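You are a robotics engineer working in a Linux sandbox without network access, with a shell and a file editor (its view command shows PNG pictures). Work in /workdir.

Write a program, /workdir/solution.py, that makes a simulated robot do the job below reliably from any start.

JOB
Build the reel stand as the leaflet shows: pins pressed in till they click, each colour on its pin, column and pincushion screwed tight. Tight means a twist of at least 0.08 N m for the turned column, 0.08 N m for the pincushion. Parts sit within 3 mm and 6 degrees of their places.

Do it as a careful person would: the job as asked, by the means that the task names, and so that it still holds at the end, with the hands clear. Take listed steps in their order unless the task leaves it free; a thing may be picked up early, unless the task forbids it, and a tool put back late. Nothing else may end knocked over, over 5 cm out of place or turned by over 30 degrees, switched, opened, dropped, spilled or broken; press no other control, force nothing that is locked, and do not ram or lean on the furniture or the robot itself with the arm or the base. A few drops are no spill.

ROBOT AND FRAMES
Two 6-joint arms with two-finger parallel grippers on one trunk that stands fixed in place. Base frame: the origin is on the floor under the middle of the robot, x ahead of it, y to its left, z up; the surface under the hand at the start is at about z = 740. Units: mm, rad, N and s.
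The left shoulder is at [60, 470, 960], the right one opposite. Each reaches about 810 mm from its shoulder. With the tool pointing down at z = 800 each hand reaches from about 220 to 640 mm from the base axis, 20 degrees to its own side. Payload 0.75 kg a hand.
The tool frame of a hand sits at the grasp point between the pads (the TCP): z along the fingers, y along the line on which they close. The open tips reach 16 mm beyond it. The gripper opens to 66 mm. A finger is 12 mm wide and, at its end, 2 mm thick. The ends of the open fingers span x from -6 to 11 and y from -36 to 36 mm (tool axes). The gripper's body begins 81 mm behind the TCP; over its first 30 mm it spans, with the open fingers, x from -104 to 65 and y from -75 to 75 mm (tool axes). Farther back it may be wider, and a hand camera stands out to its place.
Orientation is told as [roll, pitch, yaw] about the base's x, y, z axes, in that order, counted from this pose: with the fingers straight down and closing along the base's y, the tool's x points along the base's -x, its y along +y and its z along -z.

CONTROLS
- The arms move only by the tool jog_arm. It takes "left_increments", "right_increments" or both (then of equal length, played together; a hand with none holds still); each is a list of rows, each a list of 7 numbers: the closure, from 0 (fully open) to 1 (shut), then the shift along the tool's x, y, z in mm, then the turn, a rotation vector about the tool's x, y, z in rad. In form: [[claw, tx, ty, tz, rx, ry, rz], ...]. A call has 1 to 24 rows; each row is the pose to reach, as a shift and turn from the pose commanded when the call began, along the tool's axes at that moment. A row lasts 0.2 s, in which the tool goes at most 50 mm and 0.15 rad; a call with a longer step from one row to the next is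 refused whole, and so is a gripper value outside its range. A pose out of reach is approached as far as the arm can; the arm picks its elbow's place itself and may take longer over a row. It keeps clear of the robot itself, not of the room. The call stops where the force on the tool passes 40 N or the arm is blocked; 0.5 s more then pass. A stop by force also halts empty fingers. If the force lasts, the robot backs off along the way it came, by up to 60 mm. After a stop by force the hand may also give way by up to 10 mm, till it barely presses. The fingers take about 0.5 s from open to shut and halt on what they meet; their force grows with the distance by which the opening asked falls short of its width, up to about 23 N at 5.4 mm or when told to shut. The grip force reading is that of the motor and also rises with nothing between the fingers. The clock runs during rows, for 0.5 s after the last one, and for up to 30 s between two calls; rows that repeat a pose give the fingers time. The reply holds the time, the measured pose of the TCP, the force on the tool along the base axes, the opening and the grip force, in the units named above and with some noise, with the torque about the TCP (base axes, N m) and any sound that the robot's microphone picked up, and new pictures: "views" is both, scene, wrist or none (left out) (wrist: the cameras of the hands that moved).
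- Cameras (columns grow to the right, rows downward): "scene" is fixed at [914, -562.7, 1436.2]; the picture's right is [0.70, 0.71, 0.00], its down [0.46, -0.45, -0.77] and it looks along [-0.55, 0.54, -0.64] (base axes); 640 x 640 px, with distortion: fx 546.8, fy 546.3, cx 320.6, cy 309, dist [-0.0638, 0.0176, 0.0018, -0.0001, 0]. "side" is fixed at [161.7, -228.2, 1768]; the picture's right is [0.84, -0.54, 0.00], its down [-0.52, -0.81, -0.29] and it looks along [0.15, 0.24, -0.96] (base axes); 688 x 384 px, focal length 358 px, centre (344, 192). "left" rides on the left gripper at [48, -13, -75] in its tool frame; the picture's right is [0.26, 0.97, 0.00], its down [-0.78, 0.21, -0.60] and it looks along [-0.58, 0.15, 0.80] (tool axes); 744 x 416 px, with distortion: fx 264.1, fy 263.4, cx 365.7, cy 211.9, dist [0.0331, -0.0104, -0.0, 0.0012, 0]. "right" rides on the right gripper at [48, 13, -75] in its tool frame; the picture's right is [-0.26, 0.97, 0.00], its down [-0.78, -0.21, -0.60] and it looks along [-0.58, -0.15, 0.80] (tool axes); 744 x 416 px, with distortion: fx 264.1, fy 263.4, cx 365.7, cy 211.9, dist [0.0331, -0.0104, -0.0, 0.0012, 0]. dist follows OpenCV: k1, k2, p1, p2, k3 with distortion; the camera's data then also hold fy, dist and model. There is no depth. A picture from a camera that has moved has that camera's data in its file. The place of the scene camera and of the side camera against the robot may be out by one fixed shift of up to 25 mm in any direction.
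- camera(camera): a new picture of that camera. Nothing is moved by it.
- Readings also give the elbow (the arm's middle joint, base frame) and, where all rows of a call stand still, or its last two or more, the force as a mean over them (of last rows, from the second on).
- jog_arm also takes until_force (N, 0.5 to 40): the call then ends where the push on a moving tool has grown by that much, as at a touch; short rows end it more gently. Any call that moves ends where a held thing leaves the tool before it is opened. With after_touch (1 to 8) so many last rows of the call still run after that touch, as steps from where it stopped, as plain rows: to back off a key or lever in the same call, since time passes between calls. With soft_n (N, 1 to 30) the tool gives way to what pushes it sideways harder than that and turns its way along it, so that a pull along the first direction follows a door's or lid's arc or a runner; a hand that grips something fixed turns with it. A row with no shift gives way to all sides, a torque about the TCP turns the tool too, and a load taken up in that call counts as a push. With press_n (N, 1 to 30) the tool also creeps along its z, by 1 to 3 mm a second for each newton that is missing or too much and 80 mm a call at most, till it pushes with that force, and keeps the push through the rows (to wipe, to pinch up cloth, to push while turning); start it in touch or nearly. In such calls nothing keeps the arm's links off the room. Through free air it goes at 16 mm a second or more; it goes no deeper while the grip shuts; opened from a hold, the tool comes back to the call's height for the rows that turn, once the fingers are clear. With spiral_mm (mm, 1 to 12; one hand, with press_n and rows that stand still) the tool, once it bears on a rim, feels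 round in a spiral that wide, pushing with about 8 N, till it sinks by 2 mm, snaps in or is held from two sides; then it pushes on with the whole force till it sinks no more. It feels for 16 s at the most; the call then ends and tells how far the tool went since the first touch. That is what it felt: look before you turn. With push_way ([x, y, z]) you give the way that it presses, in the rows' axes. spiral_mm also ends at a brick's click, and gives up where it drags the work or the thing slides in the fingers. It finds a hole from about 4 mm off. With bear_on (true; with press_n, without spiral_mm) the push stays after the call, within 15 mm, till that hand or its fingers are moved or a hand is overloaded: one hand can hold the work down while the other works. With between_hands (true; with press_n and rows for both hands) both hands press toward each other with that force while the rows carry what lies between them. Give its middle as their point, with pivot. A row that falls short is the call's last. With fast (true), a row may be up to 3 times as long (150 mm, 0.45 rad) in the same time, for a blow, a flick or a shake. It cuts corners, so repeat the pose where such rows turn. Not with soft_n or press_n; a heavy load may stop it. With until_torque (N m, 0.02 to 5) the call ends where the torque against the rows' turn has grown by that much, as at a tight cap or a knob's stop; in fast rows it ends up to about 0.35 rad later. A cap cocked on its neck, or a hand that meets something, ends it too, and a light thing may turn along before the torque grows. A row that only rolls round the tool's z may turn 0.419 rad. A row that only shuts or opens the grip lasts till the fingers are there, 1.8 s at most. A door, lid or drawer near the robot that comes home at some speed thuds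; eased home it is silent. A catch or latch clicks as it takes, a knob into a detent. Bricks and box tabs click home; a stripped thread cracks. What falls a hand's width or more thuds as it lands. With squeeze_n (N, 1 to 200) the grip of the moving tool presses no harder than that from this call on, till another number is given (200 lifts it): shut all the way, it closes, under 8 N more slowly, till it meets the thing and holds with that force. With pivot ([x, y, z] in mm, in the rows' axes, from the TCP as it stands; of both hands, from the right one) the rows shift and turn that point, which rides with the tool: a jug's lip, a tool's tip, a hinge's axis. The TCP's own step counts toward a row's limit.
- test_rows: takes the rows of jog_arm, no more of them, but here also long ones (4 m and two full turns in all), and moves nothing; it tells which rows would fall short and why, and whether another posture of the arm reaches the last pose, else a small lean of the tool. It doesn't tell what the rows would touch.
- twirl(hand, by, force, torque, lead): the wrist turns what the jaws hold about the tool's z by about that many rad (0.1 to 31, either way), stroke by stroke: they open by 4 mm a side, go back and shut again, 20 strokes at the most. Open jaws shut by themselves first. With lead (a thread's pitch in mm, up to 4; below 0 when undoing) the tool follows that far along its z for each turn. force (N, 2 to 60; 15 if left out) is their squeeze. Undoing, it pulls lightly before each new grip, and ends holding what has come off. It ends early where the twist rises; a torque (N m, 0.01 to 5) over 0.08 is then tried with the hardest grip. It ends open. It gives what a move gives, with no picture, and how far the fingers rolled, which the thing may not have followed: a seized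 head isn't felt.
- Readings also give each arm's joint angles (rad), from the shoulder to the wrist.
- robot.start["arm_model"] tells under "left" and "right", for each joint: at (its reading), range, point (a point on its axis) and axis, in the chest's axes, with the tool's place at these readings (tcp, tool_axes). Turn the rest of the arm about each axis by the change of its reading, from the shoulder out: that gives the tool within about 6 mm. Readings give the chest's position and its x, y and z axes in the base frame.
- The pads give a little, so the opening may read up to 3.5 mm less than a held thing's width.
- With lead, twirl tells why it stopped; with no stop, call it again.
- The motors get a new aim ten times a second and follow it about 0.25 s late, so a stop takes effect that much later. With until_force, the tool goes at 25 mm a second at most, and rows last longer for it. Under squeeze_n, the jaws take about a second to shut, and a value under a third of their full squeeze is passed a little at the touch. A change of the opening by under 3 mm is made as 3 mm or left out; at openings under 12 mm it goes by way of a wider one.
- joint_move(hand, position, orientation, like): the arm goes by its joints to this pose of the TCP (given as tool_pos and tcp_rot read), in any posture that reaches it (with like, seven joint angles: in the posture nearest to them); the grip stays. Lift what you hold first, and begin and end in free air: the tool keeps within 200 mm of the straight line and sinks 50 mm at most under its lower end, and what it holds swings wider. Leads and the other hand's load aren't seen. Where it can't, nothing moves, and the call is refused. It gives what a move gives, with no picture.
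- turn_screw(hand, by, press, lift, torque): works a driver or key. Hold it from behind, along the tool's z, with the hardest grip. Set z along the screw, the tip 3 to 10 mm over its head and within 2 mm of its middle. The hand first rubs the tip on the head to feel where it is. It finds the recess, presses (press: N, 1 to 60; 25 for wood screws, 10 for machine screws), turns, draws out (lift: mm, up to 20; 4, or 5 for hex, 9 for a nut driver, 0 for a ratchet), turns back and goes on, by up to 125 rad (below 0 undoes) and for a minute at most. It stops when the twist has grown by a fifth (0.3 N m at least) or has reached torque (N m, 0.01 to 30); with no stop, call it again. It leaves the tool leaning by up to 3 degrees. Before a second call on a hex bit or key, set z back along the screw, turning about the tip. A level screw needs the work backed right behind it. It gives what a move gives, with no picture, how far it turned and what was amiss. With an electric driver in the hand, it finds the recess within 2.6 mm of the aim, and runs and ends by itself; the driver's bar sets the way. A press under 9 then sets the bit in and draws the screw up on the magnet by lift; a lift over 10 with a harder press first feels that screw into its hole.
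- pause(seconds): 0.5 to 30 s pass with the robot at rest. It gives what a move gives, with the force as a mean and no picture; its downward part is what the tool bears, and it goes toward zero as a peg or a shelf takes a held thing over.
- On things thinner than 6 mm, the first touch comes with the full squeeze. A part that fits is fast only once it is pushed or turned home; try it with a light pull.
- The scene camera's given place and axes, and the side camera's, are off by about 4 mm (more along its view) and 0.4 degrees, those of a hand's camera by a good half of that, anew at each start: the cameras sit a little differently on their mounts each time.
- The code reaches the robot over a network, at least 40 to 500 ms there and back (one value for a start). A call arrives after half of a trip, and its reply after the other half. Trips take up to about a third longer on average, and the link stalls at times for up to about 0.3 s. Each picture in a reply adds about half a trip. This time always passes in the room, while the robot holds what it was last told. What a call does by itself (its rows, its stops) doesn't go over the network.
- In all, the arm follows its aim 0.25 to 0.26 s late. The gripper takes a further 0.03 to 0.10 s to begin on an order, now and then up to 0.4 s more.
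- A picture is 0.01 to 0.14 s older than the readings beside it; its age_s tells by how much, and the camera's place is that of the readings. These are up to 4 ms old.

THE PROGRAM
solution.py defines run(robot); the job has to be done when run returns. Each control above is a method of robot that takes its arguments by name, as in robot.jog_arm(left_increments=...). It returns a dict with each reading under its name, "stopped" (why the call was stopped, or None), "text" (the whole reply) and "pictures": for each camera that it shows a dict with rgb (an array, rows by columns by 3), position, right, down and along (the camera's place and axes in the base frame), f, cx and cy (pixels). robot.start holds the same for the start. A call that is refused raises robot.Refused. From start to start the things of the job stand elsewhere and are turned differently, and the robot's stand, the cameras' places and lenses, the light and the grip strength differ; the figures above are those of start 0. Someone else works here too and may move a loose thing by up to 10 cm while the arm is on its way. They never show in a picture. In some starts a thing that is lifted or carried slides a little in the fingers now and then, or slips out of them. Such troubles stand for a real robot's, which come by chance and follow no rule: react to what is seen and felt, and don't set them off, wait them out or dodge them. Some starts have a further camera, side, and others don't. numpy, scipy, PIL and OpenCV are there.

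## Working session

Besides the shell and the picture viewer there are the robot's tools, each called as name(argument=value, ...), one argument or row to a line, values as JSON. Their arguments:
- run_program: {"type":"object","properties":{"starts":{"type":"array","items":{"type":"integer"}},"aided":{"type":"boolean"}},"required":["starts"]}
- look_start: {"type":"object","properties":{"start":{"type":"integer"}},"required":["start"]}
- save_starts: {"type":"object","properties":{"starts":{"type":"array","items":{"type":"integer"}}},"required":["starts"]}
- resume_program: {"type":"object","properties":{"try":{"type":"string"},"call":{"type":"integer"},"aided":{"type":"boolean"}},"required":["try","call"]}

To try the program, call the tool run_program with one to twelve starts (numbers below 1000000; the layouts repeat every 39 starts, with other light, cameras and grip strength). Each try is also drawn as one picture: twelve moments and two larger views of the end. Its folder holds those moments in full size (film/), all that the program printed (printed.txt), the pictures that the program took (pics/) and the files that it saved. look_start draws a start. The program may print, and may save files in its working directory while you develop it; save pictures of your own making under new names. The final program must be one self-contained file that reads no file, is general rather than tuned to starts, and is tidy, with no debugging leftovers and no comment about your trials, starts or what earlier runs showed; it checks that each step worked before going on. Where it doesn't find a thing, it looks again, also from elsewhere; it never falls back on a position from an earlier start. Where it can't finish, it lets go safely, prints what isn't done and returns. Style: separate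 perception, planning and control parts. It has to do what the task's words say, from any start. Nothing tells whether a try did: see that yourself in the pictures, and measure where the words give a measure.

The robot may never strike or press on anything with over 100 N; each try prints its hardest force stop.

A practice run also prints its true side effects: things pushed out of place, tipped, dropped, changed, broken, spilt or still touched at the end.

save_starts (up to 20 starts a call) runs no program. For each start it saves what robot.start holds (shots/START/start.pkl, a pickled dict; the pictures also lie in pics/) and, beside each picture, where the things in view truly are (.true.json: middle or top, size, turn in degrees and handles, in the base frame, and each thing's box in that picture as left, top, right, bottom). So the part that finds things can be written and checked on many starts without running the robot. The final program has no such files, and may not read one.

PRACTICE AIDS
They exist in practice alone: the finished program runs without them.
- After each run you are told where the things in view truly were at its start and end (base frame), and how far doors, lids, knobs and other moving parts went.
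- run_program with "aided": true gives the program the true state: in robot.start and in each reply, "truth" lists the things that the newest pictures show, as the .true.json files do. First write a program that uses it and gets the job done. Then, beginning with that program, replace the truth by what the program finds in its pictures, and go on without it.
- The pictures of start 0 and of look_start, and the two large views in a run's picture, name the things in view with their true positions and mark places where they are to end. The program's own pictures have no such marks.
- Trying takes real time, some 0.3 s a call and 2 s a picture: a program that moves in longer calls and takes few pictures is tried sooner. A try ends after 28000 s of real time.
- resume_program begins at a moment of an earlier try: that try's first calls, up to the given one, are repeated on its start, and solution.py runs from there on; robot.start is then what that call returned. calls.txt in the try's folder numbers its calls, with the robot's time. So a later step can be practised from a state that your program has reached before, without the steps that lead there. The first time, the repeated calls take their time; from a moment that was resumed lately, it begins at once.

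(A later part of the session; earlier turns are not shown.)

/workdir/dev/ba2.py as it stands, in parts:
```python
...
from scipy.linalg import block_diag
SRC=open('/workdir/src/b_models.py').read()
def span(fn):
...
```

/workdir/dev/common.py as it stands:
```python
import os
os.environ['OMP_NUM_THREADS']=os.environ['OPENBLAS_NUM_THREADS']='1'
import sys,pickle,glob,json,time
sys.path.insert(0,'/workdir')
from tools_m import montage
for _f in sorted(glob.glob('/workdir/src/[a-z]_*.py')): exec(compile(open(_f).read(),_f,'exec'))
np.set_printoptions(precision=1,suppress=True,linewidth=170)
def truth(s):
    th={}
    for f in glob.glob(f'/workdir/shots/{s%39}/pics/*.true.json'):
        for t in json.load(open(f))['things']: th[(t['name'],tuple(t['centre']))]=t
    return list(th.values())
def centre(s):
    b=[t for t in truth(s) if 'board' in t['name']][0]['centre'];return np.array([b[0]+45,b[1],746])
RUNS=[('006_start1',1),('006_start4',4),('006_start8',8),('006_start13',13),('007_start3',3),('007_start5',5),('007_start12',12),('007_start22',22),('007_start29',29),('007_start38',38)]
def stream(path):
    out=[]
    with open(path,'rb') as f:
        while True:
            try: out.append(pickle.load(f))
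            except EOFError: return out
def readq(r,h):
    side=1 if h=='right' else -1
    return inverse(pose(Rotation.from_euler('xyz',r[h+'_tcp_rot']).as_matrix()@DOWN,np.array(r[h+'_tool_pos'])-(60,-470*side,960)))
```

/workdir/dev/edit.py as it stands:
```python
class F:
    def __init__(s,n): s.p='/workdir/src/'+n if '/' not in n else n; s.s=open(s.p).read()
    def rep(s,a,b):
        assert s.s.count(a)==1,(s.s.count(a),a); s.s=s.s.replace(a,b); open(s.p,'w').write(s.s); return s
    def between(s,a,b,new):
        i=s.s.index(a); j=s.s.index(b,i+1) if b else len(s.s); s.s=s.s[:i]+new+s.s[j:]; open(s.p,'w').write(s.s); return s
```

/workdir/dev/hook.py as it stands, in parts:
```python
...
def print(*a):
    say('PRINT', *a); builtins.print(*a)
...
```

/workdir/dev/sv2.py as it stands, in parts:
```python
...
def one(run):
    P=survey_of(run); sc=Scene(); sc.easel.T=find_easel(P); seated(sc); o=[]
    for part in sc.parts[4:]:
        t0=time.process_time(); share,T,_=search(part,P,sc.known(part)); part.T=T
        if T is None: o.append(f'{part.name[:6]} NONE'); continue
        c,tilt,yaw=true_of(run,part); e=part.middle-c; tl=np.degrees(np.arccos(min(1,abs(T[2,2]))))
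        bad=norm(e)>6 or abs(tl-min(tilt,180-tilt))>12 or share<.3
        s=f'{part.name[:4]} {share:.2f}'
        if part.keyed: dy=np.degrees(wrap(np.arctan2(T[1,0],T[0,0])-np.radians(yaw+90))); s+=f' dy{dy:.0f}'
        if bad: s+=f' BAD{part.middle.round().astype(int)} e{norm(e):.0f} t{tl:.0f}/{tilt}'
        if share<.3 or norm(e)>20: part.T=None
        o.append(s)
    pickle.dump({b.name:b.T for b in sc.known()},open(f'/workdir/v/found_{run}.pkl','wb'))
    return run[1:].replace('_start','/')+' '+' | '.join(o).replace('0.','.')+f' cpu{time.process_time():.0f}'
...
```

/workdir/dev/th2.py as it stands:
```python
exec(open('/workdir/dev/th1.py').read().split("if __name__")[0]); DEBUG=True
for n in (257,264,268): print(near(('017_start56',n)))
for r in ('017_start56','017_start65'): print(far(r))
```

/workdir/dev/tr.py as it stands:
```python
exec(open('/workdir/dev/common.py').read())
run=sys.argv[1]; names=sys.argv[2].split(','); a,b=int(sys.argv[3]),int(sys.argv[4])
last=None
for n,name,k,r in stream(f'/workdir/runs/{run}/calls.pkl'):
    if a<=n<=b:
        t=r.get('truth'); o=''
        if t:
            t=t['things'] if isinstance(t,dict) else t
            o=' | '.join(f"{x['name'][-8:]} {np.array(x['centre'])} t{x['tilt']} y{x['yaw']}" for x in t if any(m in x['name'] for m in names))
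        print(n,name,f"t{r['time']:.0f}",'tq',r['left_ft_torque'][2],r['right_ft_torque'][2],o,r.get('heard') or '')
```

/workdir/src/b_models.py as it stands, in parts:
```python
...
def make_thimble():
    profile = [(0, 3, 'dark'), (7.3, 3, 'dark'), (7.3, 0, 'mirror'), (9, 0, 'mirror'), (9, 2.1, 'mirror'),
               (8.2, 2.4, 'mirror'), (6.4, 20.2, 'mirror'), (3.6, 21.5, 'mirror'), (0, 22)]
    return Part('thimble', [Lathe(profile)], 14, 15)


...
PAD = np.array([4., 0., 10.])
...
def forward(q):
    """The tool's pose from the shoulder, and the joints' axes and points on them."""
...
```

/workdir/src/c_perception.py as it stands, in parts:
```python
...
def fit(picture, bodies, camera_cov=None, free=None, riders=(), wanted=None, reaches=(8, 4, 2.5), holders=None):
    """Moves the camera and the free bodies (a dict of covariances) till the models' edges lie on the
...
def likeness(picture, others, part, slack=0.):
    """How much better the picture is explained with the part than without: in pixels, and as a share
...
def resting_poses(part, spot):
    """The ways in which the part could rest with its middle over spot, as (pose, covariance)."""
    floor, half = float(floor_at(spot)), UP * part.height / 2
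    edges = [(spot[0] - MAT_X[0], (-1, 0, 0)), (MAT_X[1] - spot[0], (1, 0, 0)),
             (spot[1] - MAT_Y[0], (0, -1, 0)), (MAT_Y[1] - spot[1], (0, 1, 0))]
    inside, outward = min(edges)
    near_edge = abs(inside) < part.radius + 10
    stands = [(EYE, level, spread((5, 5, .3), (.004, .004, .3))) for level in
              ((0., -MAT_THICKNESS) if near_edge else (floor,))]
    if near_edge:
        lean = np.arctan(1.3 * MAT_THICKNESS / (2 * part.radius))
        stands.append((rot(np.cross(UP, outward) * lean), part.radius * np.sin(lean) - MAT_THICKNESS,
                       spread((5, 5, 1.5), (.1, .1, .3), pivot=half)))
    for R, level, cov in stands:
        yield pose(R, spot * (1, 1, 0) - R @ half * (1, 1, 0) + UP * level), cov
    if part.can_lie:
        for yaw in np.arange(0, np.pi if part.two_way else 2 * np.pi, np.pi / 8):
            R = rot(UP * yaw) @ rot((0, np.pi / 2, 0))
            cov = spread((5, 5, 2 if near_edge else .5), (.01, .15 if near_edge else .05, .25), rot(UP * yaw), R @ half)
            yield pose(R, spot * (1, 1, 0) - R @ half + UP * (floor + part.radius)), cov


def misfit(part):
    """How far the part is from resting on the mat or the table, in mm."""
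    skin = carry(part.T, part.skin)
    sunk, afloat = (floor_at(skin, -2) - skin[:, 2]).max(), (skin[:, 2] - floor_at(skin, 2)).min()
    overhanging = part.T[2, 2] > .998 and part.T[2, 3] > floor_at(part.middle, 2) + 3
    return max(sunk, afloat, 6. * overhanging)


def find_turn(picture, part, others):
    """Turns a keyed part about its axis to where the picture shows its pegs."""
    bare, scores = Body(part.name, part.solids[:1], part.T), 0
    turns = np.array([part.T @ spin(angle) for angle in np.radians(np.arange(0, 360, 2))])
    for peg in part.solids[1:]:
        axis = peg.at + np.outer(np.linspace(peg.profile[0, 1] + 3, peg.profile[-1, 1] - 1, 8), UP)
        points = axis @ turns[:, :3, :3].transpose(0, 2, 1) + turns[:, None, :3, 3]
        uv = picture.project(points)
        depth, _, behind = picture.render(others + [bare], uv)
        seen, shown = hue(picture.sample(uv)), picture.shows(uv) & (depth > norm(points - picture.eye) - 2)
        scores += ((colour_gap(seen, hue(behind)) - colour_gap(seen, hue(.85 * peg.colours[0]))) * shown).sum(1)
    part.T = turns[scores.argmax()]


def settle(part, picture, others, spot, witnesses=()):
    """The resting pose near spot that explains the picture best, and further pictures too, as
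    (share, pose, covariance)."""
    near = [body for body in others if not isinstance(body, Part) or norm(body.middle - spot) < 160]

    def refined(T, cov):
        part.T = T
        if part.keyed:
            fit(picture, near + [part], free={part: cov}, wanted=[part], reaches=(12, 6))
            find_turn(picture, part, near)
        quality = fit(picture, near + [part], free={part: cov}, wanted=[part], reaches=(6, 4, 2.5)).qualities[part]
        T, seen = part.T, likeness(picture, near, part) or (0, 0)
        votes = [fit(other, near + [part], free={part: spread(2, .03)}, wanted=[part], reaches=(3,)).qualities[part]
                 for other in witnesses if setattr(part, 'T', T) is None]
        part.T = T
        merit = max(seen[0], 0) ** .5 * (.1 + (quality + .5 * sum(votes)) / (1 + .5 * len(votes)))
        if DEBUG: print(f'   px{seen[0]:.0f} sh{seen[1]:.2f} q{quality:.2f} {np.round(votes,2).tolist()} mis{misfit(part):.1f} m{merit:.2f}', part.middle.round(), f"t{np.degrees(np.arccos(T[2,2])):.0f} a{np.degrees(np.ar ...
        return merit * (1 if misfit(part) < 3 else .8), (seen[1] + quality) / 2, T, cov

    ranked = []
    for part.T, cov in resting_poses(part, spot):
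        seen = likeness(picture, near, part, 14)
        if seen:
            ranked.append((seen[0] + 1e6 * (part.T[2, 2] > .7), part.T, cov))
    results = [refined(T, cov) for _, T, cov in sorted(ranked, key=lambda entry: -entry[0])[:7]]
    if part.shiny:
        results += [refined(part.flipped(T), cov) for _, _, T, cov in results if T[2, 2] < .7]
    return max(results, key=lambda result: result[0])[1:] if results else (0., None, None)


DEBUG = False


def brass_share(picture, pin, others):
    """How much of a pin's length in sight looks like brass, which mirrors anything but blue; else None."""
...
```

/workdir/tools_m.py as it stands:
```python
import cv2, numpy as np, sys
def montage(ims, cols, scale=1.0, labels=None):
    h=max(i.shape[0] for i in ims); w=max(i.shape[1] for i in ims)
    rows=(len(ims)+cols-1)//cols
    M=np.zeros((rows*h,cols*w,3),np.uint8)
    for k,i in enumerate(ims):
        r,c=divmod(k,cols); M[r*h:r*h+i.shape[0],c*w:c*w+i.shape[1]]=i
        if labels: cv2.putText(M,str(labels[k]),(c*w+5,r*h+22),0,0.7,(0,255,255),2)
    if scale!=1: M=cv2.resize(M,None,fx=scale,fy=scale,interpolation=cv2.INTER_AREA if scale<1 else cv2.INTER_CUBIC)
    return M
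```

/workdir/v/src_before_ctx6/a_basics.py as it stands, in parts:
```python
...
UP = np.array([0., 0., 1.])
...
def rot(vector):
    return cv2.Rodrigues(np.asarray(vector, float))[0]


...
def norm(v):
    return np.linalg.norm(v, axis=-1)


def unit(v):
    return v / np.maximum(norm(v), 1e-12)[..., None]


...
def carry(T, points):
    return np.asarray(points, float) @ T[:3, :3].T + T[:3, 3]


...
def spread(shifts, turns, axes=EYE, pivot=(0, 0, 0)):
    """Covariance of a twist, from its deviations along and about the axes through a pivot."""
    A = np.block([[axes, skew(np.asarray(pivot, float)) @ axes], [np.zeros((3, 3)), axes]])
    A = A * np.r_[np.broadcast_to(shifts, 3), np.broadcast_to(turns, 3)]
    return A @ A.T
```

```bash
cd /workdir && python - <<'E'
exec(open('dev/edit.py').read())
f=F('c_perception.py')
f.between('    def refined(T, cov):','    ranked = []','''    def fitted(picture, T, cov, reaches):
        part.T = T
        return fit(picture, near + [part], free={part: cov}, wanted=[part], reaches=reaches).qualities[part], part.T

    def refined(T, cov):
        if part.keyed:
            fitted(picture, T, cov, (12, 6))
            T = best_turn(picture, part, near)
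        quality, T = fitted(picture, T, cov, (6, 4, 2.5))
        pixels, share = likeness(picture, near, part) or (0, 0)
        odds = (1 if misfit(part) < 3 else .8) * (1 if T[2, 2] > .7 else .8)
        votes = [quality, quality] + [fitted(other, T, spread(2, .03), (3,))[0] for other in witnesses]
        if DEBUG: print(f'   px{pixels:.0f} sh{share:.2f} {np.round(votes,2).tolist()} odds{odds:.1f}', carry(T,UP*11).round(), f"t{np.degrees(np.arccos(T[2,2])):.0f} a{np.degrees(np.arctan2(T[1,2],T[0,2])):.0f}")
        return odds * max(pixels, 0) ** .5 * (.1 + np.mean(votes)), (share + quality) / 2, T, cov

''')
f.rep('''def find_turn(picture, part, others):
    """Turns a keyed part about its axis to where the picture shows its pegs."""''','''def best_turn(picture, part, others):
    """A keyed part's pose, turned about its axis to where the picture shows its pegs."""''')
f.rep("    part.T = turns[scores.argmax()]","    return turns[scores.argmax()]")
F('b_models.py').rep("(0, 3, 'dark'), (7.3, 3, 'dark')","(0, 3, 'shade'), (7.3, 3, 'shade')").rep("    mirror=","    shade=(52, 50, 50), mirror=")
E
python dev/th2.py | grep -v "t0 a\|t2. a" | head -42;  python dev/th1.py
```

```text
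   px126 sh0.70 [0.7, 0.7] odds0.8 [ 128. -158.    3.] t94 a-2
   px126 sh0.70 [0.69, 0.69] odds0.8 [ 128. -158.    3.] t95 a-4
   px103 sh0.61 [0.72, 0.72] odds0.8 [ 126. -155.    3.] t100 a8
   px54 sh0.45 [0.39, 0.39] odds0.8 [ 125. -154.    3.] t92 a157
   px58 sh0.50 [0.28, 0.28] odds0.8 [ 125. -155.    5.] t80 a179
   px60 sh0.51 [0.25, 0.25] odds0.8 [ 125. -156.    5.] t80 a-177
   px51 sh0.41 [0.22, 0.22] odds0.8 [ 124. -157.    3.] t80 a-171
   px69 sh0.40 [0.46, 0.46] odds0.8 [ 125. -154.    5.] t81 a-16
017_start56 257 0.70 e[-2  0  0] t94 a-2 0.3s
   px472 sh0.73 [0.49, 0.49] odds0.8 [ 130. -159.    3.] t89 a-2
   px440 sh0.71 [0.46, 0.46] odds0.8 [ 130. -157.    2.] t87 a3
   px389 sh0.73 [0.35, 0.35] odds0.8 [ 126. -159.    3.] t77 a178
   px358 sh0.58 [0.26, 0.26] odds0.8 [ 127. -158.    3.] t90 a22
   px385 sh0.67 [0.26, 0.26] odds0.8 [ 126. -158.    7.] t82 a-179
   px374 sh0.66 [0.25, 0.25] odds0.8 [ 127. -158.    6.] t84 a-179
   px430 sh0.58 [0.49, 0.49] odds0.8 [ 127. -160.    3.] t102 a-4
   px329 sh0.61 [0.31, 0.31] odds0.8 [ 128. -160.    2.] t93 a-167
017_start56 264 0.61 e[ 0 -1  0] t89 a-2 0.7s
   px455 sh0.73 [0.61, 0.61] odds0.8 [ 129. -159.    3.] t89 a-3
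   px326 sh0.51 [0.26, 0.26] odds0.8 [ 129. -156.    4.] t86 a-22
   px436 sh0.72 [0.6, 0.6] odds0.8 [ 130. -159.    3.] t87 a-2
   px328 sh0.71 [0.55, 0.55] odds0.8 [ 126. -158.    4.] t76 a178
   px295 sh0.62 [0.39, 0.39] odds0.8 [ 127. -160.    3.] t89 a-170
   px220 sh0.44 [0.32, 0.32] odds0.8 [ 128. -155.    4.] t95 a153
   px293 sh0.62 [0.38, 0.38] odds0.8 [ 127. -160.    3.] t90 a-169
   px459 sh0.65 [0.63, 0.63] odds0.8 [ 126. -158.    7.] t96 a-6
017_start56 268 0.64 e[-4  0  4] t96 a-6 0.7s
   px94 sh0.68 [0.78, 0.78, 0.63, 0.7] odds0.8 [ 128. -159.    3.] t95 a1
   px95 sh0.68 [0.79, 0.79, 0.67, 0.67] odds0.8 [ 129. -158.    3.] t92 a4
   px91 sh0.67 [0.8, 0.8, 0.66, 0.7] odds0.8 [ 127. -160.    3.] t97 a-4
   px79 sh0.54 [0.7, 0.7, 0.52, 0.53] odds0.8 [ 129. -153.    3.] t89 a22
   px35 sh0.42 [0.2, 0.2, 0.35, 0.15] odds0.8 [ 128. -162.    3.] t85 a-177
   px42 sh0.47 [0.21, 0.21, 0.38, 0.26] odds0.8 [ 128. -157.    2.] t89 a-174
   px28 sh0.33 [0.24, 0.24, 0.32, 0.15] odds0.8 [ 127. -163.    3.] t82 a179
   px9 sh0.11 [0.31, 0.31, 0.21, 0.35] odds0.8 [ 129. -153.    4.] t89 a-156
017_start56 0.60 e[-1  0  0] t92 a4
   px76 sh0.25 [0.3, 0.3, 0.54, 0.34] odds0.8 [-198.  -64.    9.] t88 a-95
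   px78 sh0.23 [0.26, 0.26, 0.46, 0.33] odds0.8 [-200.  -60.    9.] t95 a-138
   px91 sh0.31 [0.49, 0.49, 0.57, 0.3] odds0.8 [-198.  -60.    9.] t84 a-96
   px67 sh0.21 [0.26, 0.26, 0.34, 0.31] odds0.8 [-199.  -57.    9.] t99 a-161
   px15 sh0.04 [0.24, 0.24, 0.32, 0.36] odds0.8 [-198.  -61.    9.] t91 a97
   px-84 sh-0.16 [0.17, 0.17, 0.31, 0.12] odds0.8 [-198.  -58.    9.] t85 a44
017_start47 188 0.52 e[-1 -1  0] t0 0.6s
017_start47 189 0.40 e[0 0 0] t0 0.7s
017_start47 191 0.41 e[ 0 -1  0] t0 0.7s
017_start65 168 0.57 e[-2  6 -6] t0 0.6s
017_start65 169 0.47 e[ 0 -1  0] t0 0.6s
017_start65 171 0.44 e[ 1 -1  0] t0 0.6s
017_start56 257 0.70 e[-2  0  0] t94 a-2 0.3s
017_start56 259 0.61 e[-4  2 -1] t104 a3 0.7s
017_start56 264 0.61 e[ 0 -1  0] t89 a-2 0.7s
017_start56 268 0.64 e[-4  0  4] t96 a-6 0.7s
015_start0 0.47 e[0 0 0] t0
016_start21 0.56 e[-1  0  0] t0
016_start39 0.44 e[0 0 0] t0
016_start4 0.28 e[ 0 -1  0] t0
016_start64 0.59 e[0 0 0] t0
016_start8 0.47 e[0 0 0] t0
017_start2 0.50 e[-3  1  0] t0
017_start23 0.35 e[0 0 0] t0
017_start42 0.50 e[0 0 0] t0
017_start47 0.47 e[0 0 0] t0
017_start51 0.49 e[0 0 0] t0
017_start56 0.60 e[-1  0  0] t92 a4
017_start59 0.45 e[ 0 -1  0] t0
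017_start65 0.60 e[-3  2 -6] t0
```

```bash
cd /workdir && python - <<'E'
exec(open('dev/edit.py').read())
f=F('c_perception.py')
f.rep("odds = (1 if misfit(part) < 3 else .8) * (1 if T[2, 2] > .7 else .8)","odds = np.exp(-(misfit(part) / 6) ** 2) * (1 if T[2, 2] > .7 else .8)")
f.rep("spread((5, 5, 2 if near_edge else .5), (.01, .15 if near_edge else .05, .25), rot(UP * yaw), R @ half)","spread((5, 5, .4), (.01, .04, .25), rot(UP * yaw), R @ half)")
f.between("        if DEBUG: print","        return odds * max","")
f.rep("DEBUG = False\n\n\n","")
E
python dev/th1.py | awk '{printf "%s; ", $0} END {print ""}'; sed -i 's/norm(e)>6/norm(e)>3.5/; s/>12 or/>5 or/' dev/sv2.py; python dev/sv2.py _start0 start21 6_start4 6_start64 6_start8 _start2 start23 start42 7_start47 7_start51 start56 7_start59 start65
```

```text
017_start47 188 0.52 e[-1 -1  0] t0 0.6s; 017_start47 189 0.40 e[0 0 0] t0 0.7s; 017_start47 191 0.41 e[ 0 -1  0] t0 0.7s; 017_start65 168 0.38 e[ 0 -1  0] t0 0.6s; 017_start65 169 0.47 e[ 0 -1  0] t0 0.6s; 017_start65 171 0.44 e[ 1 -1  0] t0 0.7s; 017_start56 257 0.70 e[-1  0  0] t91 a-1 0.3s; 017_start56 259 0.62 e[-1  1  1] t89 a-1 0.7s; 017_start56 264 0.62 e[-1 -1  0] t89 a-2 0.7s; 017_start56 268 0.67 e[-1 -1  0] t89 a-3 0.8s; 015_start0 0.47 e[0 0 0] t0; 016_start21 0.56 e[-1  0  0] t0; 016_start39 0.44 e[0 0 0] t0; 016_start4 0.28 e[ 0 -1  0] t0; 016_start64 0.59 e[0 0 0] t0; 016_start8 0.47 e[0 0 0] t0; 017_start2 0.50 e[-3  1  0] t0; 017_start23 0.35 e[0 0 0] t0; 017_start42 0.50 e[0 0 0] t0; 017_start47 0.47 e[0 0 0] t0; 017_start51 0.49 e[0 0 0] t0; 017_start56 0.61 e[-1 -1  0] t91 a-1; 017_start59 0.45 e[ 0 -1  0] t0; 017_start65 0.55 e[-3  0  0] t0; 
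15/0 uppe .49 dy-0 | pinc .47 | colu .44 | red  .50 | yell .34 | gree .60 | blue .46 | pink .42 | purp .46 | oran .56 | thim .47 cpu26
16/21 uppe .61 dy-0 | pinc .47 | colu .47 | red  .54 | yell .44 | gree .59 | blue .50 | pink .50 | purp .47 | oran .59 | thim .56 cpu25
16/4 uppe .32 dy-148 | pinc .40 | colu .46 | red  .51 | yell .54 | gree .56 | blue .42 | pink .50 | purp .46 | oran .57 | thim .28 BAD[ -30 -152   11] e1 t0/0 cpu26
16/64 uppe .67 dy-1 | pinc .49 | colu .51 | red  .47 | yell .60 | gree .64 | blue .47 | pink .52 | purp .48 | oran .59 | thim .59 cpu24
16/8 uppe .44 dy-0 | pinc .47 | colu .45 | red  .49 | yell .57 | gree .59 | blue .37 | pink .49 | purp .43 | oran .59 | thim .47 cpu23
17/2 uppe .53 dy-0 | pinc .41 | colu .48 | red  .46 | yell .57 | gree .57 | blue .46 | pink .50 | purp .47 | oran .49 | thim .50 cpu23
17/23 uppe .39 dy-1 | pinc .54 | colu .48 | red  .55 | yell .61 | gree .38 | blue .47 | pink .49 | purp .54 | oran .55 | thim .35 cpu25
17/42 uppe .59 dy-0 | pinc .44 | colu .44 | red  .52 | yell .55 | gree .51 | blue .48 | pink .50 | purp .47 | oran .61 | thim .50 cpu24
17/47 uppe .53 dy-0 | pinc .48 | colu .45 | red  .49 | yell .55 | gree .60 | blue .47 | pink .50 | purp .44 | oran .67 | thim .47 cpu24
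17/51 uppe .42 dy-1 | pinc .53 | colu .47 | red  .52 | yell .59 | gree .60 | blue .46 | pink .51 | purp .48 | oran .51 | thim .49 cpu24
17/56 uppe .65 dy0 | pinc .40 | colu .44 | red  .51 | yell .58 | gree .59 | blue .52 | pink .50 | purp .51 | oran .47 | thim .61 cpu23
17/59 uppe .56 dy1 | pinc .50 | colu .53 | red  .51 | yell .61 | gree .57 | blue .43 | pink .54 | purp .48 | oran .56 | thim .45 cpu24
17/65 uppe .63 dy0 | pinc .47 | colu .43 | red  .52 | yell .57 | gree .57 | blue .47 | pink .61 | purp .43 | oran .60 | thim .55 cpu23
```

```bash
cd /workdir && cat > dev/drift.py <<'E'
exec(open('/workdir/dev/common.py').read())
rows=[]
for run in sorted(glob.glob('runs/'+sys.argv[1])):
    ms=stream(run+'/moves.pkl')
    for i,m in enumerate(ms):
        if m['kind'] not in('sink',) : continue
        if i and ms[i-1]['kind']!='sink':
            prev=ms[i-1]; seq=[prev]
            for x in ms[i:i+2]:
                if x['kind']=='sink': seq.append(x)
            E=[]
            for x in seq:
                w=x['path'][-1]; T,T0=forward(x['q'])[0],forward(w)[0]; d=carry(T,PAD+(0,0,20))-carry(T0,PAD+(0,0,20)); r=unit(T0[:3,3]*(1,1,0))
                E.append([d@r,d@np.cross(UP,r),d[2],*((x['q']-w)*1000)])
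            if len(E)>1: rows.append((m['load'],np.array(E[0]),np.array(E[1]),norm(T0[:2,3]),(seq[1]['path'][-1]-seq[0]['path'][-1])*1000))
A=np.array([r[1] for r in rows]); B=np.array([r[2] for r in rows]); R=np.array([r[3] for r in rows]); D=np.array([r[4] for r in rows])
np.set_printoptions(precision=2)
free=B[:,2]-A[:,2]<1.5
print(len(A),free.sum())
for name,k in (('all free',free),('near',free&(R<560)),('far',free&(R>=560))):
    print(name,k.sum(),'\n lined',A[k].mean(0),A[k].std(0),'\n step ',B[k].mean(0),B[k].std(0),'\n diff ',(B-A)[k].mean(0),(B-A)[k].std(0),'\n joint move',D[k].mean(0),D[k].std(0))
E
python dev/drift.py '01[67]_*'
```

```text
36 29
all free 29 
 lined [-0.01  0.14  0.33  0.34 -1.61  2.3  -0.5  -1.83  1.03] [0.48 0.4  1.03 1.08 3.02 5.41 3.18 4.93 3.36] 
 step  [-0.3  -0.03 -0.13  0.07 -0.63  1.64 -0.83 -0.42  1.38] [0.6  0.61 1.2  1.09 3.24 4.63 2.9  5.01 3.03] 
 diff  [-0.29 -0.17 -0.46 -0.27  0.98 -0.67 -0.32  1.41  0.34] [0.77 0.47 1.32 0.53 3.58 6.08 3.14 7.05 3.46] 
 joint move [ 0.    4.31  2.16 -0.08 -6.36  0.09] [0.   0.82 1.13 0.84 0.61 1.48]
near 7 
 lined [-0.13  0.04  0.25 -0.61 -1.5   2.06  2.39 -1.6  -2.22] [0.31 0.33 0.59 1.13 2.57 2.74 3.36 3.49 3.55] 
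 step  [-0.26 -0.41  0.04 -0.89 -0.62  1.18  0.36 -0.53 -0.44] [0.43 0.61 0.43 0.93 1.94 3.34 3.11 4.36 2.36] 
 diff  [-0.14 -0.45 -0.22 -0.28  0.89 -0.88 -2.03  1.06  1.78] [0.63 0.62 0.74 0.52 1.84 2.73 4.21 4.35 4.33] 
 joint move [-0.    5.08  1.99 -0.91 -6.78  1.43] [0.   1.02 1.17 1.14 0.61 1.98]
far 22 
 lined [ 0.03  0.17  0.35  0.64 -1.64  2.38 -1.42 -1.9   2.07] [0.52 0.41 1.13 0.86 3.15 6.01 2.49 5.3  2.53] 
 step  [-0.31  0.09 -0.18  0.37 -0.64  1.79 -1.2  -0.39  1.95] [0.65 0.56 1.35 0.94 3.55 4.96 2.72 5.2  2.99] 
 diff  [-0.34 -0.08 -0.54 -0.27  1.   -0.6   0.22  1.51 -0.11] [0.8  0.37 1.45 0.53 3.98 6.8  2.47 7.71 2.99] 
 joint move [ 0.    4.07  2.21  0.18 -6.22 -0.34] [0.   0.56 1.12 0.47 0.55 0.95]
```

```bash
cd /workdir && grep -n -A12 "^def follow" runs/017_start2/solution.py | cut -c1-200; python - <<'E'
exec(open('/workdir/dev/common.py').read())
import collections
print(collections.Counter(m['kind'] for m in stream('runs/017_start2/moves.pkl')))
E
```

```text
2006:def follow(self, path, look=False, **k):
2007-    q0, trim = self.q, self.trim.copy()
2008-    _follow(self, path, look, **k)
2009-    who = next(f.f_code.co_name for f in (sys._getframe(k) for k in (1, 2, 3)) if f.f_code.co_name not in ('glide', 'lower'))
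2010-    pickle.dump(dict(n=PROXY.n, name=self.name, q0=q0, path=np.array(path), aim=self.aim, q=self.q, trim=trim, kind=who, load=self.load and self.load.name), _MOVES); _MOVES.flush()
2011-    more = f' twist{self.twist:.2f} {others()}' if who in ('stroke',) else ''
2012-    say(f'#{PROXY.n} t{self.reply["time"]:.0f} {who} {self.name[0]} err{(self.tool - self.calibration.tool(path[-1]))[:3, 3].round(1)} F{np.round(self.reply[self.name + "_contact_force"]).astype(
2013-Arm.follow = follow
2014-def traced(cls, name, tell):
2015-    old = getattr(cls, name)
2016-    def new(self, *a, **k):
2017-        t0 = time.process_time(); r = old(self, *a, **k); say(f'>> {name}', tell(self, r, *a), f'{time.process_time() - t0:.1f}s'); return r
2018-    setattr(cls, name, new)
Counter({'<genexpr>': 382})
```

```bash
cd /workdir && cat > dev/drift.py <<'E'
exec(open('/workdir/dev/common.py').read())
rows=[]
for run in sorted(glob.glob('runs/'+sys.argv[1])):
    ms={m['n']:m for m in stream(run+'/moves.pkl')}; log=open(run+'/dev.log').read()
    for n in re.findall(r'#(\d+) [^\n]*\n>> line_up',log):
        seq=[ms.get(int(n)+i) for i in range(3)]
        if None in seq[:2]: continue
        E=[]
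        for x in seq[:2]:
            w=x['path'][-1]; T,T0=forward(x['q'])[0],forward(w)[0]; d=carry(T,PAD+(0,0,20))-carry(T0,PAD+(0,0,20)); r=unit(T0[:3,3]*(1,1,0))
            E.append([d@r,d@np.cross(UP,r),d[2],*((x['q']-w)*1000)])
        rows.append((x['load'],np.array(E[0]),np.array(E[1]),norm(T0[:2,3]),(seq[1]['path'][-1]-seq[0]['path'][-1])*1000,(seq[1]['trim']-seq[0]['trim'])*1000))
A=np.array([r[1] for r in rows]); B=np.array([r[2] for r in rows]); R=np.array([r[3] for r in rows]); D=np.array([r[4] for r in rows]); TR=np.array([r[5] for r in rows])
np.set_printoptions(precision=2)
free=B[:,2]-A[:,2]<1.5; pin=np.array(['pin ' in r[0] for r in rows])
print(len(A),free.sum())
for name,k in (('all free',free),('touch',~free),('near',free&(R<560)),('far',free&(R>=560)),('pin',free&pin)):
    print(name,k.sum(),'\n lined',A[k].mean(0),A[k].std(0),'\n step ',B[k].mean(0),B[k].std(0),'\n diff ',(B-A)[k].mean(0),(B-A)[k].std(0))
print('corr',[round(np.corrcoef(A[free,i],B[free,i])[0,1],2) for i in range(9)])
E
python dev/drift.py '017_*'
```

```text
96 63
all free 63 
 lined [ 0.04  0.03  0.17 -0.09 -0.35 -0.04  0.21 -0.1  -0.65] [0.56 0.43 1.24 1.08 3.34 5.31 2.97 4.53 3.4 ] 
 step  [ 0.08 -0.31 -0.01 -0.27 -0.53  0.81 -0.23 -0.68 -0.23] [0.93 0.62 1.52 1.   2.99 5.68 3.26 5.13 4.04] 
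 diff  [ 0.05 -0.34 -0.19 -0.19 -0.18  0.85 -0.43 -0.58  0.42] [0.9  0.56 1.68 0.54 2.58 5.58 3.57 5.27 3.96]
touch 33 
 lined [ 0.04 -0.1  -0.36 -0.2   1.   -0.89  0.06  0.41 -0.88] [0.57 0.51 1.45 1.03 4.   5.79 2.84 5.69 3.3 ] 
 step  [ 0.44 -0.27  1.99 -0.36 -2.21 -2.65 -1.02  3.24 -0.52] [1.03 0.58 1.41 1.08 3.53 4.03 2.83 4.62 2.82] 
 diff  [ 0.4  -0.17  2.35 -0.15 -3.2  -1.76 -1.08  2.83  0.36] [0.91 0.47 0.44 0.63 1.93 3.83 3.05 6.35 2.98]
near 29 
 lined [ 0.06  0.08  0.2  -0.04 -0.68  0.48  0.44 -0.48 -0.7 ] [0.53 0.42 0.72 1.07 2.48 3.95 2.51 3.85 3.19] 
 step  [ 0.51 -0.29  0.79 -0.32 -1.32 -0.51  0.64 -0.24 -1.22] [1.05 0.6  0.87 0.96 2.59 4.23 3.59 4.57 4.07] 
 diff  [ 0.45 -0.36  0.59 -0.28 -0.64 -0.99  0.2   0.24 -0.52] [0.93 0.59 0.72 0.6  1.32 1.67 4.16 4.03 3.67]
far 34 
 lined [ 0.01 -0.02  0.15 -0.12 -0.07 -0.48  0.    0.22 -0.61] [0.59 0.43 1.56 1.09 3.91 6.2  3.3  5.01 3.56] 
 step  [-0.28 -0.33 -0.7  -0.23  0.14  1.93 -0.96 -1.06  0.6 ] [0.62 0.63 1.61 1.03 3.14 6.46 2.74 5.54 3.82] 
 diff  [-0.29 -0.31 -0.85 -0.11  0.21  2.42 -0.97 -1.28  1.21] [0.72 0.52 1.96 0.47 3.24 7.07 2.88 6.04 4.02]
pin 20 
 lined [ 0.23  0.08  0.28  0.1  -1.03  1.18 -0.22 -1.84  0.04] [0.63 0.53 0.88 1.24 2.46 3.92 3.27 3.93 2.96] 
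 step  [ 0.79 -0.17  0.3  -0.3  -0.96  0.73  1.48 -3.2  -0.84] [1.   0.47 0.77 1.2  2.64 5.37 3.66 4.51 5.63] 
 diff  [ 0.57 -0.25  0.01 -0.4   0.07 -0.45  1.7  -1.36 -0.88] [1.17 0.48 1.27 0.63 2.91 3.27 3.   4.44 5.01]
corr [np.float64(0.35), np.float64(0.48), np.float64(0.27), np.float64(0.87), np.float64(0.67), np.float64(0.49), np.float64(0.35), np.float64(0.41), np.float64(0.44)]
```

```bash
cd /workdir && cat dev/strokes.py; for r in 017_start2 017_start23 017_start47 017_start56 017_start65 017_start59 017_start51 017_start42; do python dev/strokes.py $r | tr '\n' ';' | cut -c1-900; echo; done; python dev/tr.py 017_start47 tier,thimble 100 400 | awk '{ $2="";$3="";$4="";$5="";$6=""; print}' | grep tier | sed -n '1~9p' | cut -c1-140
```

```text
import re,sys
for run in sys.argv[1:]:
    tw=[];n=0
    for l in open(f'/workdir/runs/{run}/dev.log'):
        if ' stroke ' in l: tw.append(re.search(r'twist(\S+)',l)[1]+'/'+re.search(r'T\[.*, (\S+)\]',l)[1]); after=True
        elif ' see ' in l and tw:
            print(l.split()[0],' '.join(tw),re.search(r'base\[.*?\]',l)[0],re.search(r' z(\S+) ',l)[1],l.split('/')[-1].strip()); tw=[]; n+=1
            if n>34: break
        elif '!!!' in l or 'PRINT' in l or 'plan' in l: print(l.strip())
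>> plan pin 1 cost 2.7 right pitch 20 to [ 45.08 -45.25  16.28] 0.5s;>> plan pin 2 cost 3.5 right pitch 35 to [ 45.08 -45.25  16.28] 0.5s;>> plan pin 3 cost inf  0.1s;>> plan pin 4 cost 7.2 left pitch 45 to [-44.64  45.04  16.28] 0.9s;>> plan pin 1 cost 2.7 right pitch 20 to [ 45.08 -45.25  16.28] 0.5s;>> plan_put cost 0.2 pitch 18 arc 0 0.0s;PRINT pin for the blue reel: pin 1 did not click;#60 jog_arm !!! None snap;>> plan pin 2 cost 3.4 right pitch 35 to [45.18 44.91 16.25] 0.5s;>> plan pin 3 cost 7.4 left pitch 40 to [ 50. 150.   0.] 0.7s;>> plan pin 4 cost 7.2 left pitch 45 to [-44.81  45.29  16.25] 1.2s;>> plan pin 2 cost 3.4 right pitch 35 to [45.18 44.91 16.25] 0.5s;>> plan_put cost 0.6 pitch 33 arc 0 0.0s;#88 jog_arm !!! None snap;>> plan pin 3 cost 6.6 left pitch 30 to [ 50. 205.   0.] 0.7s;>> plan pin 4 cost 6.6 left pitch 30 to [ 50. 205.   0.] 0.8s;>> plan pin 3 cost 6.6 left

>> plan pin 1 cost 4.5 left pitch 15 to [-45.04  45.64  16.28] 0.7s;>> plan pin 2 cost 4.5 left pitch 15 to [-45.04  45.64  16.28] 0.7s;>> plan pin 3 cost 4.5 left pitch 15 to [-45.04  45.64  16.28] 0.7s;>> plan pin 4 cost 4.5 left pitch 15 to [-45.04  45.64  16.28] 0.7s;>> plan pin 2 cost 4.5 left pitch 15 to [-45.04  45.64  16.28] 0.7s;>> plan_put cost 0.1 pitch 14 arc 0 0.0s;>> plan pin 2 cost 2.2 right pitch 15 to [ 45.32 -45.46  16.24] 0.5s;>> plan_put cost 0.3 pitch 15 arc 0 0.0s;#56 jog_arm !!! None snap;>> plan pin 1 cost 3.0 left pitch 30 to [45.15 44.98 16.23] 0.4s;>> plan pin 3 cost 3.1 left pitch 30 to [45.15 44.98 16.23] 0.5s;>> plan pin 4 cost 3.1 left pitch 30 to [45.15 44.98 16.23] 0.5s;>> plan pin 1 cost 3.0 left pitch 30 to [45.15 44.98 16.23] 0.4s;>> plan_put cost 0.6 pitch 28 arc 0 0.0s;#81 jog_arm !!! None snap;>> plan pin 3 cost 3.2 left pitch 30 to [-45.01 -45.24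  

>> plan column cost 4.8 right pitch 30 to [ 0.06  0.5  16.47] 0.5s;>> plan_put cost 2.3 pitch 30 arc 90 0.0s;>> plan upper tier cost 2.9 right pitch 30 to [-0.66  0.51 92.31] 0.5s;#105 jog_arm !!! stopped in row 7 (right hand): the held thing left the tool; the commanded pose is now the measured one None;PRINT upper tier: the right arm was stopped: stopped in row 7 (right hand): the held thing left the tool; the commanded pose is now the measured one;>> plan upper tier cost 2.8 right pitch 25 to [-0.66  0.51 92.31] 0.4s;>> plan_put cost 0.5 pitch 26 arc 0 0.0s;>> plan orange reel cost 5.2 right pitch -26 to [ 25.39 -25.78  97.44] 0.5s;>> plan_put cost 2.2 pitch 69 arc 0 0.0s;>> plan pink reel cost 3.8 right pitch 35 to [-26.33  26.95  97.51] 0.6s;>> plan_put cost 0.6 pitch 35 arc 0 0.0s;>> plan purple reel cost 2.4 right pitch 15 to [-26.49 -25.45  97.58] 0.6s;>> plan_put cost 0.2 pitch 

>> plan column cost 2.8 right pitch 5 to [ 0.47  0.18 16.48] 1.0s;>> plan_put cost 0.8 pitch 6 arc 240 0.0s;PRINT column: the column cannot be brought over its place;>> plan_put cost 0.0 pitch 8 arc 0 0.0s;>> plan_put cost 0.0 pitch 8 arc 0 0.0s;>> plan column cost 2.8 right pitch 5 to [ 0.09  0.54 16.44] 1.0s;>> plan_put cost 0.8 pitch 5 arc 240 0.0s;PRINT column: the column does not go in;>> plan_put cost 0.0 pitch 4 arc 0 0.0s;>> plan_put cost 0.0 pitch 4 arc 0 0.0s;>> plan column cost 2.8 right pitch 5 to [ 0.41  0.5  16.36] 1.2s;>> plan_put cost 0.8 pitch 5 arc 240 0.0s;>> plan upper tier cost 2.1 right pitch 5 to [-0.75 -0.99 92.24] 0.9s;>> plan_put cost 0.0 pitch 5 arc 0 0.0s;>> plan orange reel cost 2.1 right pitch -0 to [ 25.56 -27.04  97.4 ] 0.9s;>> plan_put cost 0.1 pitch -1 arc 0 0.0s;>> plan pink reel cost 2.1 right pitch 5 to [-27.09  24.44  97.43] 0.7s;>> plan_put cost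 0.0

>> plan column cost 4.1 right pitch 25 to [ 0.18  0.17 16.47] 0.5s;>> plan_put cost 1.8 pitch 25 arc 105 0.0s;>> plan upper tier cost 2.6 right pitch 20 to [-0.34 -0.02 92.41] 0.6s;>> plan_put cost 0.2 pitch 20 arc 0 0.0s;>> plan orange reel cost 3.5 right pitch 20 to [ 28.69 -22.12  97.33] 0.7s;>> plan_put cost 1.7 pitch 20 arc 0 0.0s;>> plan pink reel cost 5.0 right pitch -24 to [-29.71  22.92  97.18] 0.6s;>> plan_put cost 2.2 pitch 68 arc 0 0.0s;>> plan purple reel cost 2.1 right pitch 10 to [-23.31 -29.26  97.26] 0.8s;>> plan_put cost 0.1 pitch 10 arc 0 0.0s;>> plan thimble cost 3.0 right pitch 25 to [21.88 29.42 97.22] 0.8s;>> plan_put cost 0.9 pitch 29 arc 0 0.0s;>> plan pincushion cost 4.6 right pitch 30 to [ -0.17   0.19 129.96] 0.8s;>> plan_put cost 2.0 pitch 30 arc 105 0.0s;

>> plan column cost 2.8 right pitch 5 to [ 0.22 -0.08 16.47] 1.0s;>> plan_put cost 0.8 pitch 5 arc 240 0.0s;>> plan upper tier cost 2.1 right pitch 5 to [-0.32 -0.54 92.28] 0.9s;PRINT upper tier: the upper tier lies otherwise than it seemed;>> plan upper tier cost 2.2 right pitch 5 to [-0.32 -0.54 92.28] 0.9s;PRINT upper tier: the upper tier lies otherwise than it seemed;>> plan upper tier cost 2.1 right pitch 5 to [-0.32 -0.54 92.28] 0.9s;PRINT upper tier: the upper tier lies otherwise than it seemed;PRINT GIVEN UP upper tier did not work out;

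>> plan column cost 3.4 right pitch 10 to [ 0.2   0.39 16.48] 0.9s;>> plan_put cost 1.4 pitch 10 arc 135 0.0s;>> plan upper tier cost 2.2 right pitch 10 to [-0.74 -0.77 92.36] 0.7s;PRINT upper tier: the upper tier lies otherwise than it seemed;>> plan upper tier cost 2.2 right pitch 10 to [-0.73 -0.47 92.37] 0.7s;PRINT upper tier: the upper tier lies otherwise than it seemed;>> plan upper tier cost 2.2 right pitch 10 to [-0.73 -0.47 92.37] 0.7s;PRINT upper tier: the upper tier lies otherwise than it seemed;PRINT GIVEN UP upper tier did not work out;

>> plan column cost 3.2 right pitch 0 to [ 0.47  0.41 16.47] 0.8s;>> plan_put cost 1.2 pitch 0 arc 240 0.0s;>> plan upper tier cost 2.3 right pitch 10 to [-0.8  -0.73 92.3 ] 0.7s;PRINT upper tier: the upper tier lies otherwise than it seemed;>> plan upper tier cost 2.4 right pitch 15 to [-0.8  -0.73 92.3 ] 0.6s;PRINT upper tier: the upper tier lies otherwise than it seemed;>> plan upper tier cost 2.3 right pitch 10 to [-0.8  -0.73 92.3 ] 0.6s;PRINT upper tier: the upper tier lies otherwise than it seemed;PRINT GIVEN UP upper tier did not work out;

100      per tier [ 582. -314. 765.] t0 y117.0 | thimble [ 499. -171. 757.] t0 y20.0
109      per tier [ 580. -315. 765.] t0 y126.0 | thimble [ 499. -171. 757.] t0 y20.0
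118      per tier [492. 10. 916.] t0 y-91.0 | thimble [ 499. -171. 757.] t0 y20.0
127      per tier [492. 10. 857.] t0 y-90.0 | thimble [ 499. -171. 757.] t0 y20.0
136      per tier [493. 11. 857.] t0 y-90.0 | thimble [ 499. -171. 757.] t0 y20.0
145      per tier [493. 11. 857.] t0 y-92.0 | thimble [ 499. -171. 757.] t0 y20.0
154      per tier [493. 11. 857.] t0 y-91.0 | thimble [ 499. -171. 757.] t0 y20.0
163      per tier [493. 11. 857.] t0 y-90.0 | thimble [ 499. -171. 757.] t0 y20.0
172      per tier [493. 10. 857.] t0 y-90.0 | thimble [ 499. -171. 757.] t0 y20.0
181      per tier [493. 10. 857.] t0 y-90.0 | thimble [ 499. -171. 757.] t0 y20.0
190      per tier [493. 11. 857.] t0 y-90.0 | thimble [ 499. -171. 757.] t0 y20.0
199      per tier [493. 11. 857.] t0 y-91.0 | thimble [522. 38. 869.] t3 y-30.0
208      per tier [493. 11. 857.] t0 y-92.0 | thimble [522. 38. 869.] t2 y-30.0
217      per tier [494. 11. 857.] t1 y-93.0 | thimble [523. 41. 868.] t1 y-30.0
226      per tier [493. 11. 857.] t2 y-96.0 | thimble [521. 41. 867.] t2 y-29.0
235      per tier [493. 11. 857.] t0 y-96.0 | thimble [359. 22. 804.] t4 y31.0
244      per tier [493. 11. 857.] t0 y-96.0 | thimble [354. 17. 757.] t0 y31.0
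253      per tier [493. 11. 857.] t0 y-96.0 | thimble [520. 33. 866.] t4 y61.0
262      per tier [493. 11. 857.] t0 y-97.0 | thimble [521. 32. 855.] t0 y59.0
271      per tier [493. 10. 857.] t0 y-97.0 | thimble [522. 32. 855.] t0 y59.0
280      per tier [493. 10. 857.] t0 y-97.0 | thimble [522. 32. 855.] t0 y59.0
289      per tier [493. 10. 857.] t0 y-97.0 | thimble [522. 32. 855.] t0 y59.0
298      per tier [494. 11. 857.] t0 y-98.0 | thimble [522. 33. 855.] t0 y59.0
307      per tier [494. 10. 857.] t0 y-98.0 | thimble [522. 32. 855.] t0 y59.0
316      per tier [494. 10. 857.] t0 y-98.0 | thimble [522. 32. 855.] t0 y59.0
325      per tier [494. 10. 857.] t0 y-98.0 | thimble [523. 32. 855.] t0 y59.0
334      per tier [494. 10. 857.] t0 y-98.0 | thimble [523. 32. 855.] t0 y59.0
343      per tier [494. 10. 857.] t0 y-98.0 | thimble [523. 32. 855.] t0 y59.0
352      per tier [494. 11. 857.] t0 y-98.0 | thimble [523. 32. 855.] t0 y59.0
```

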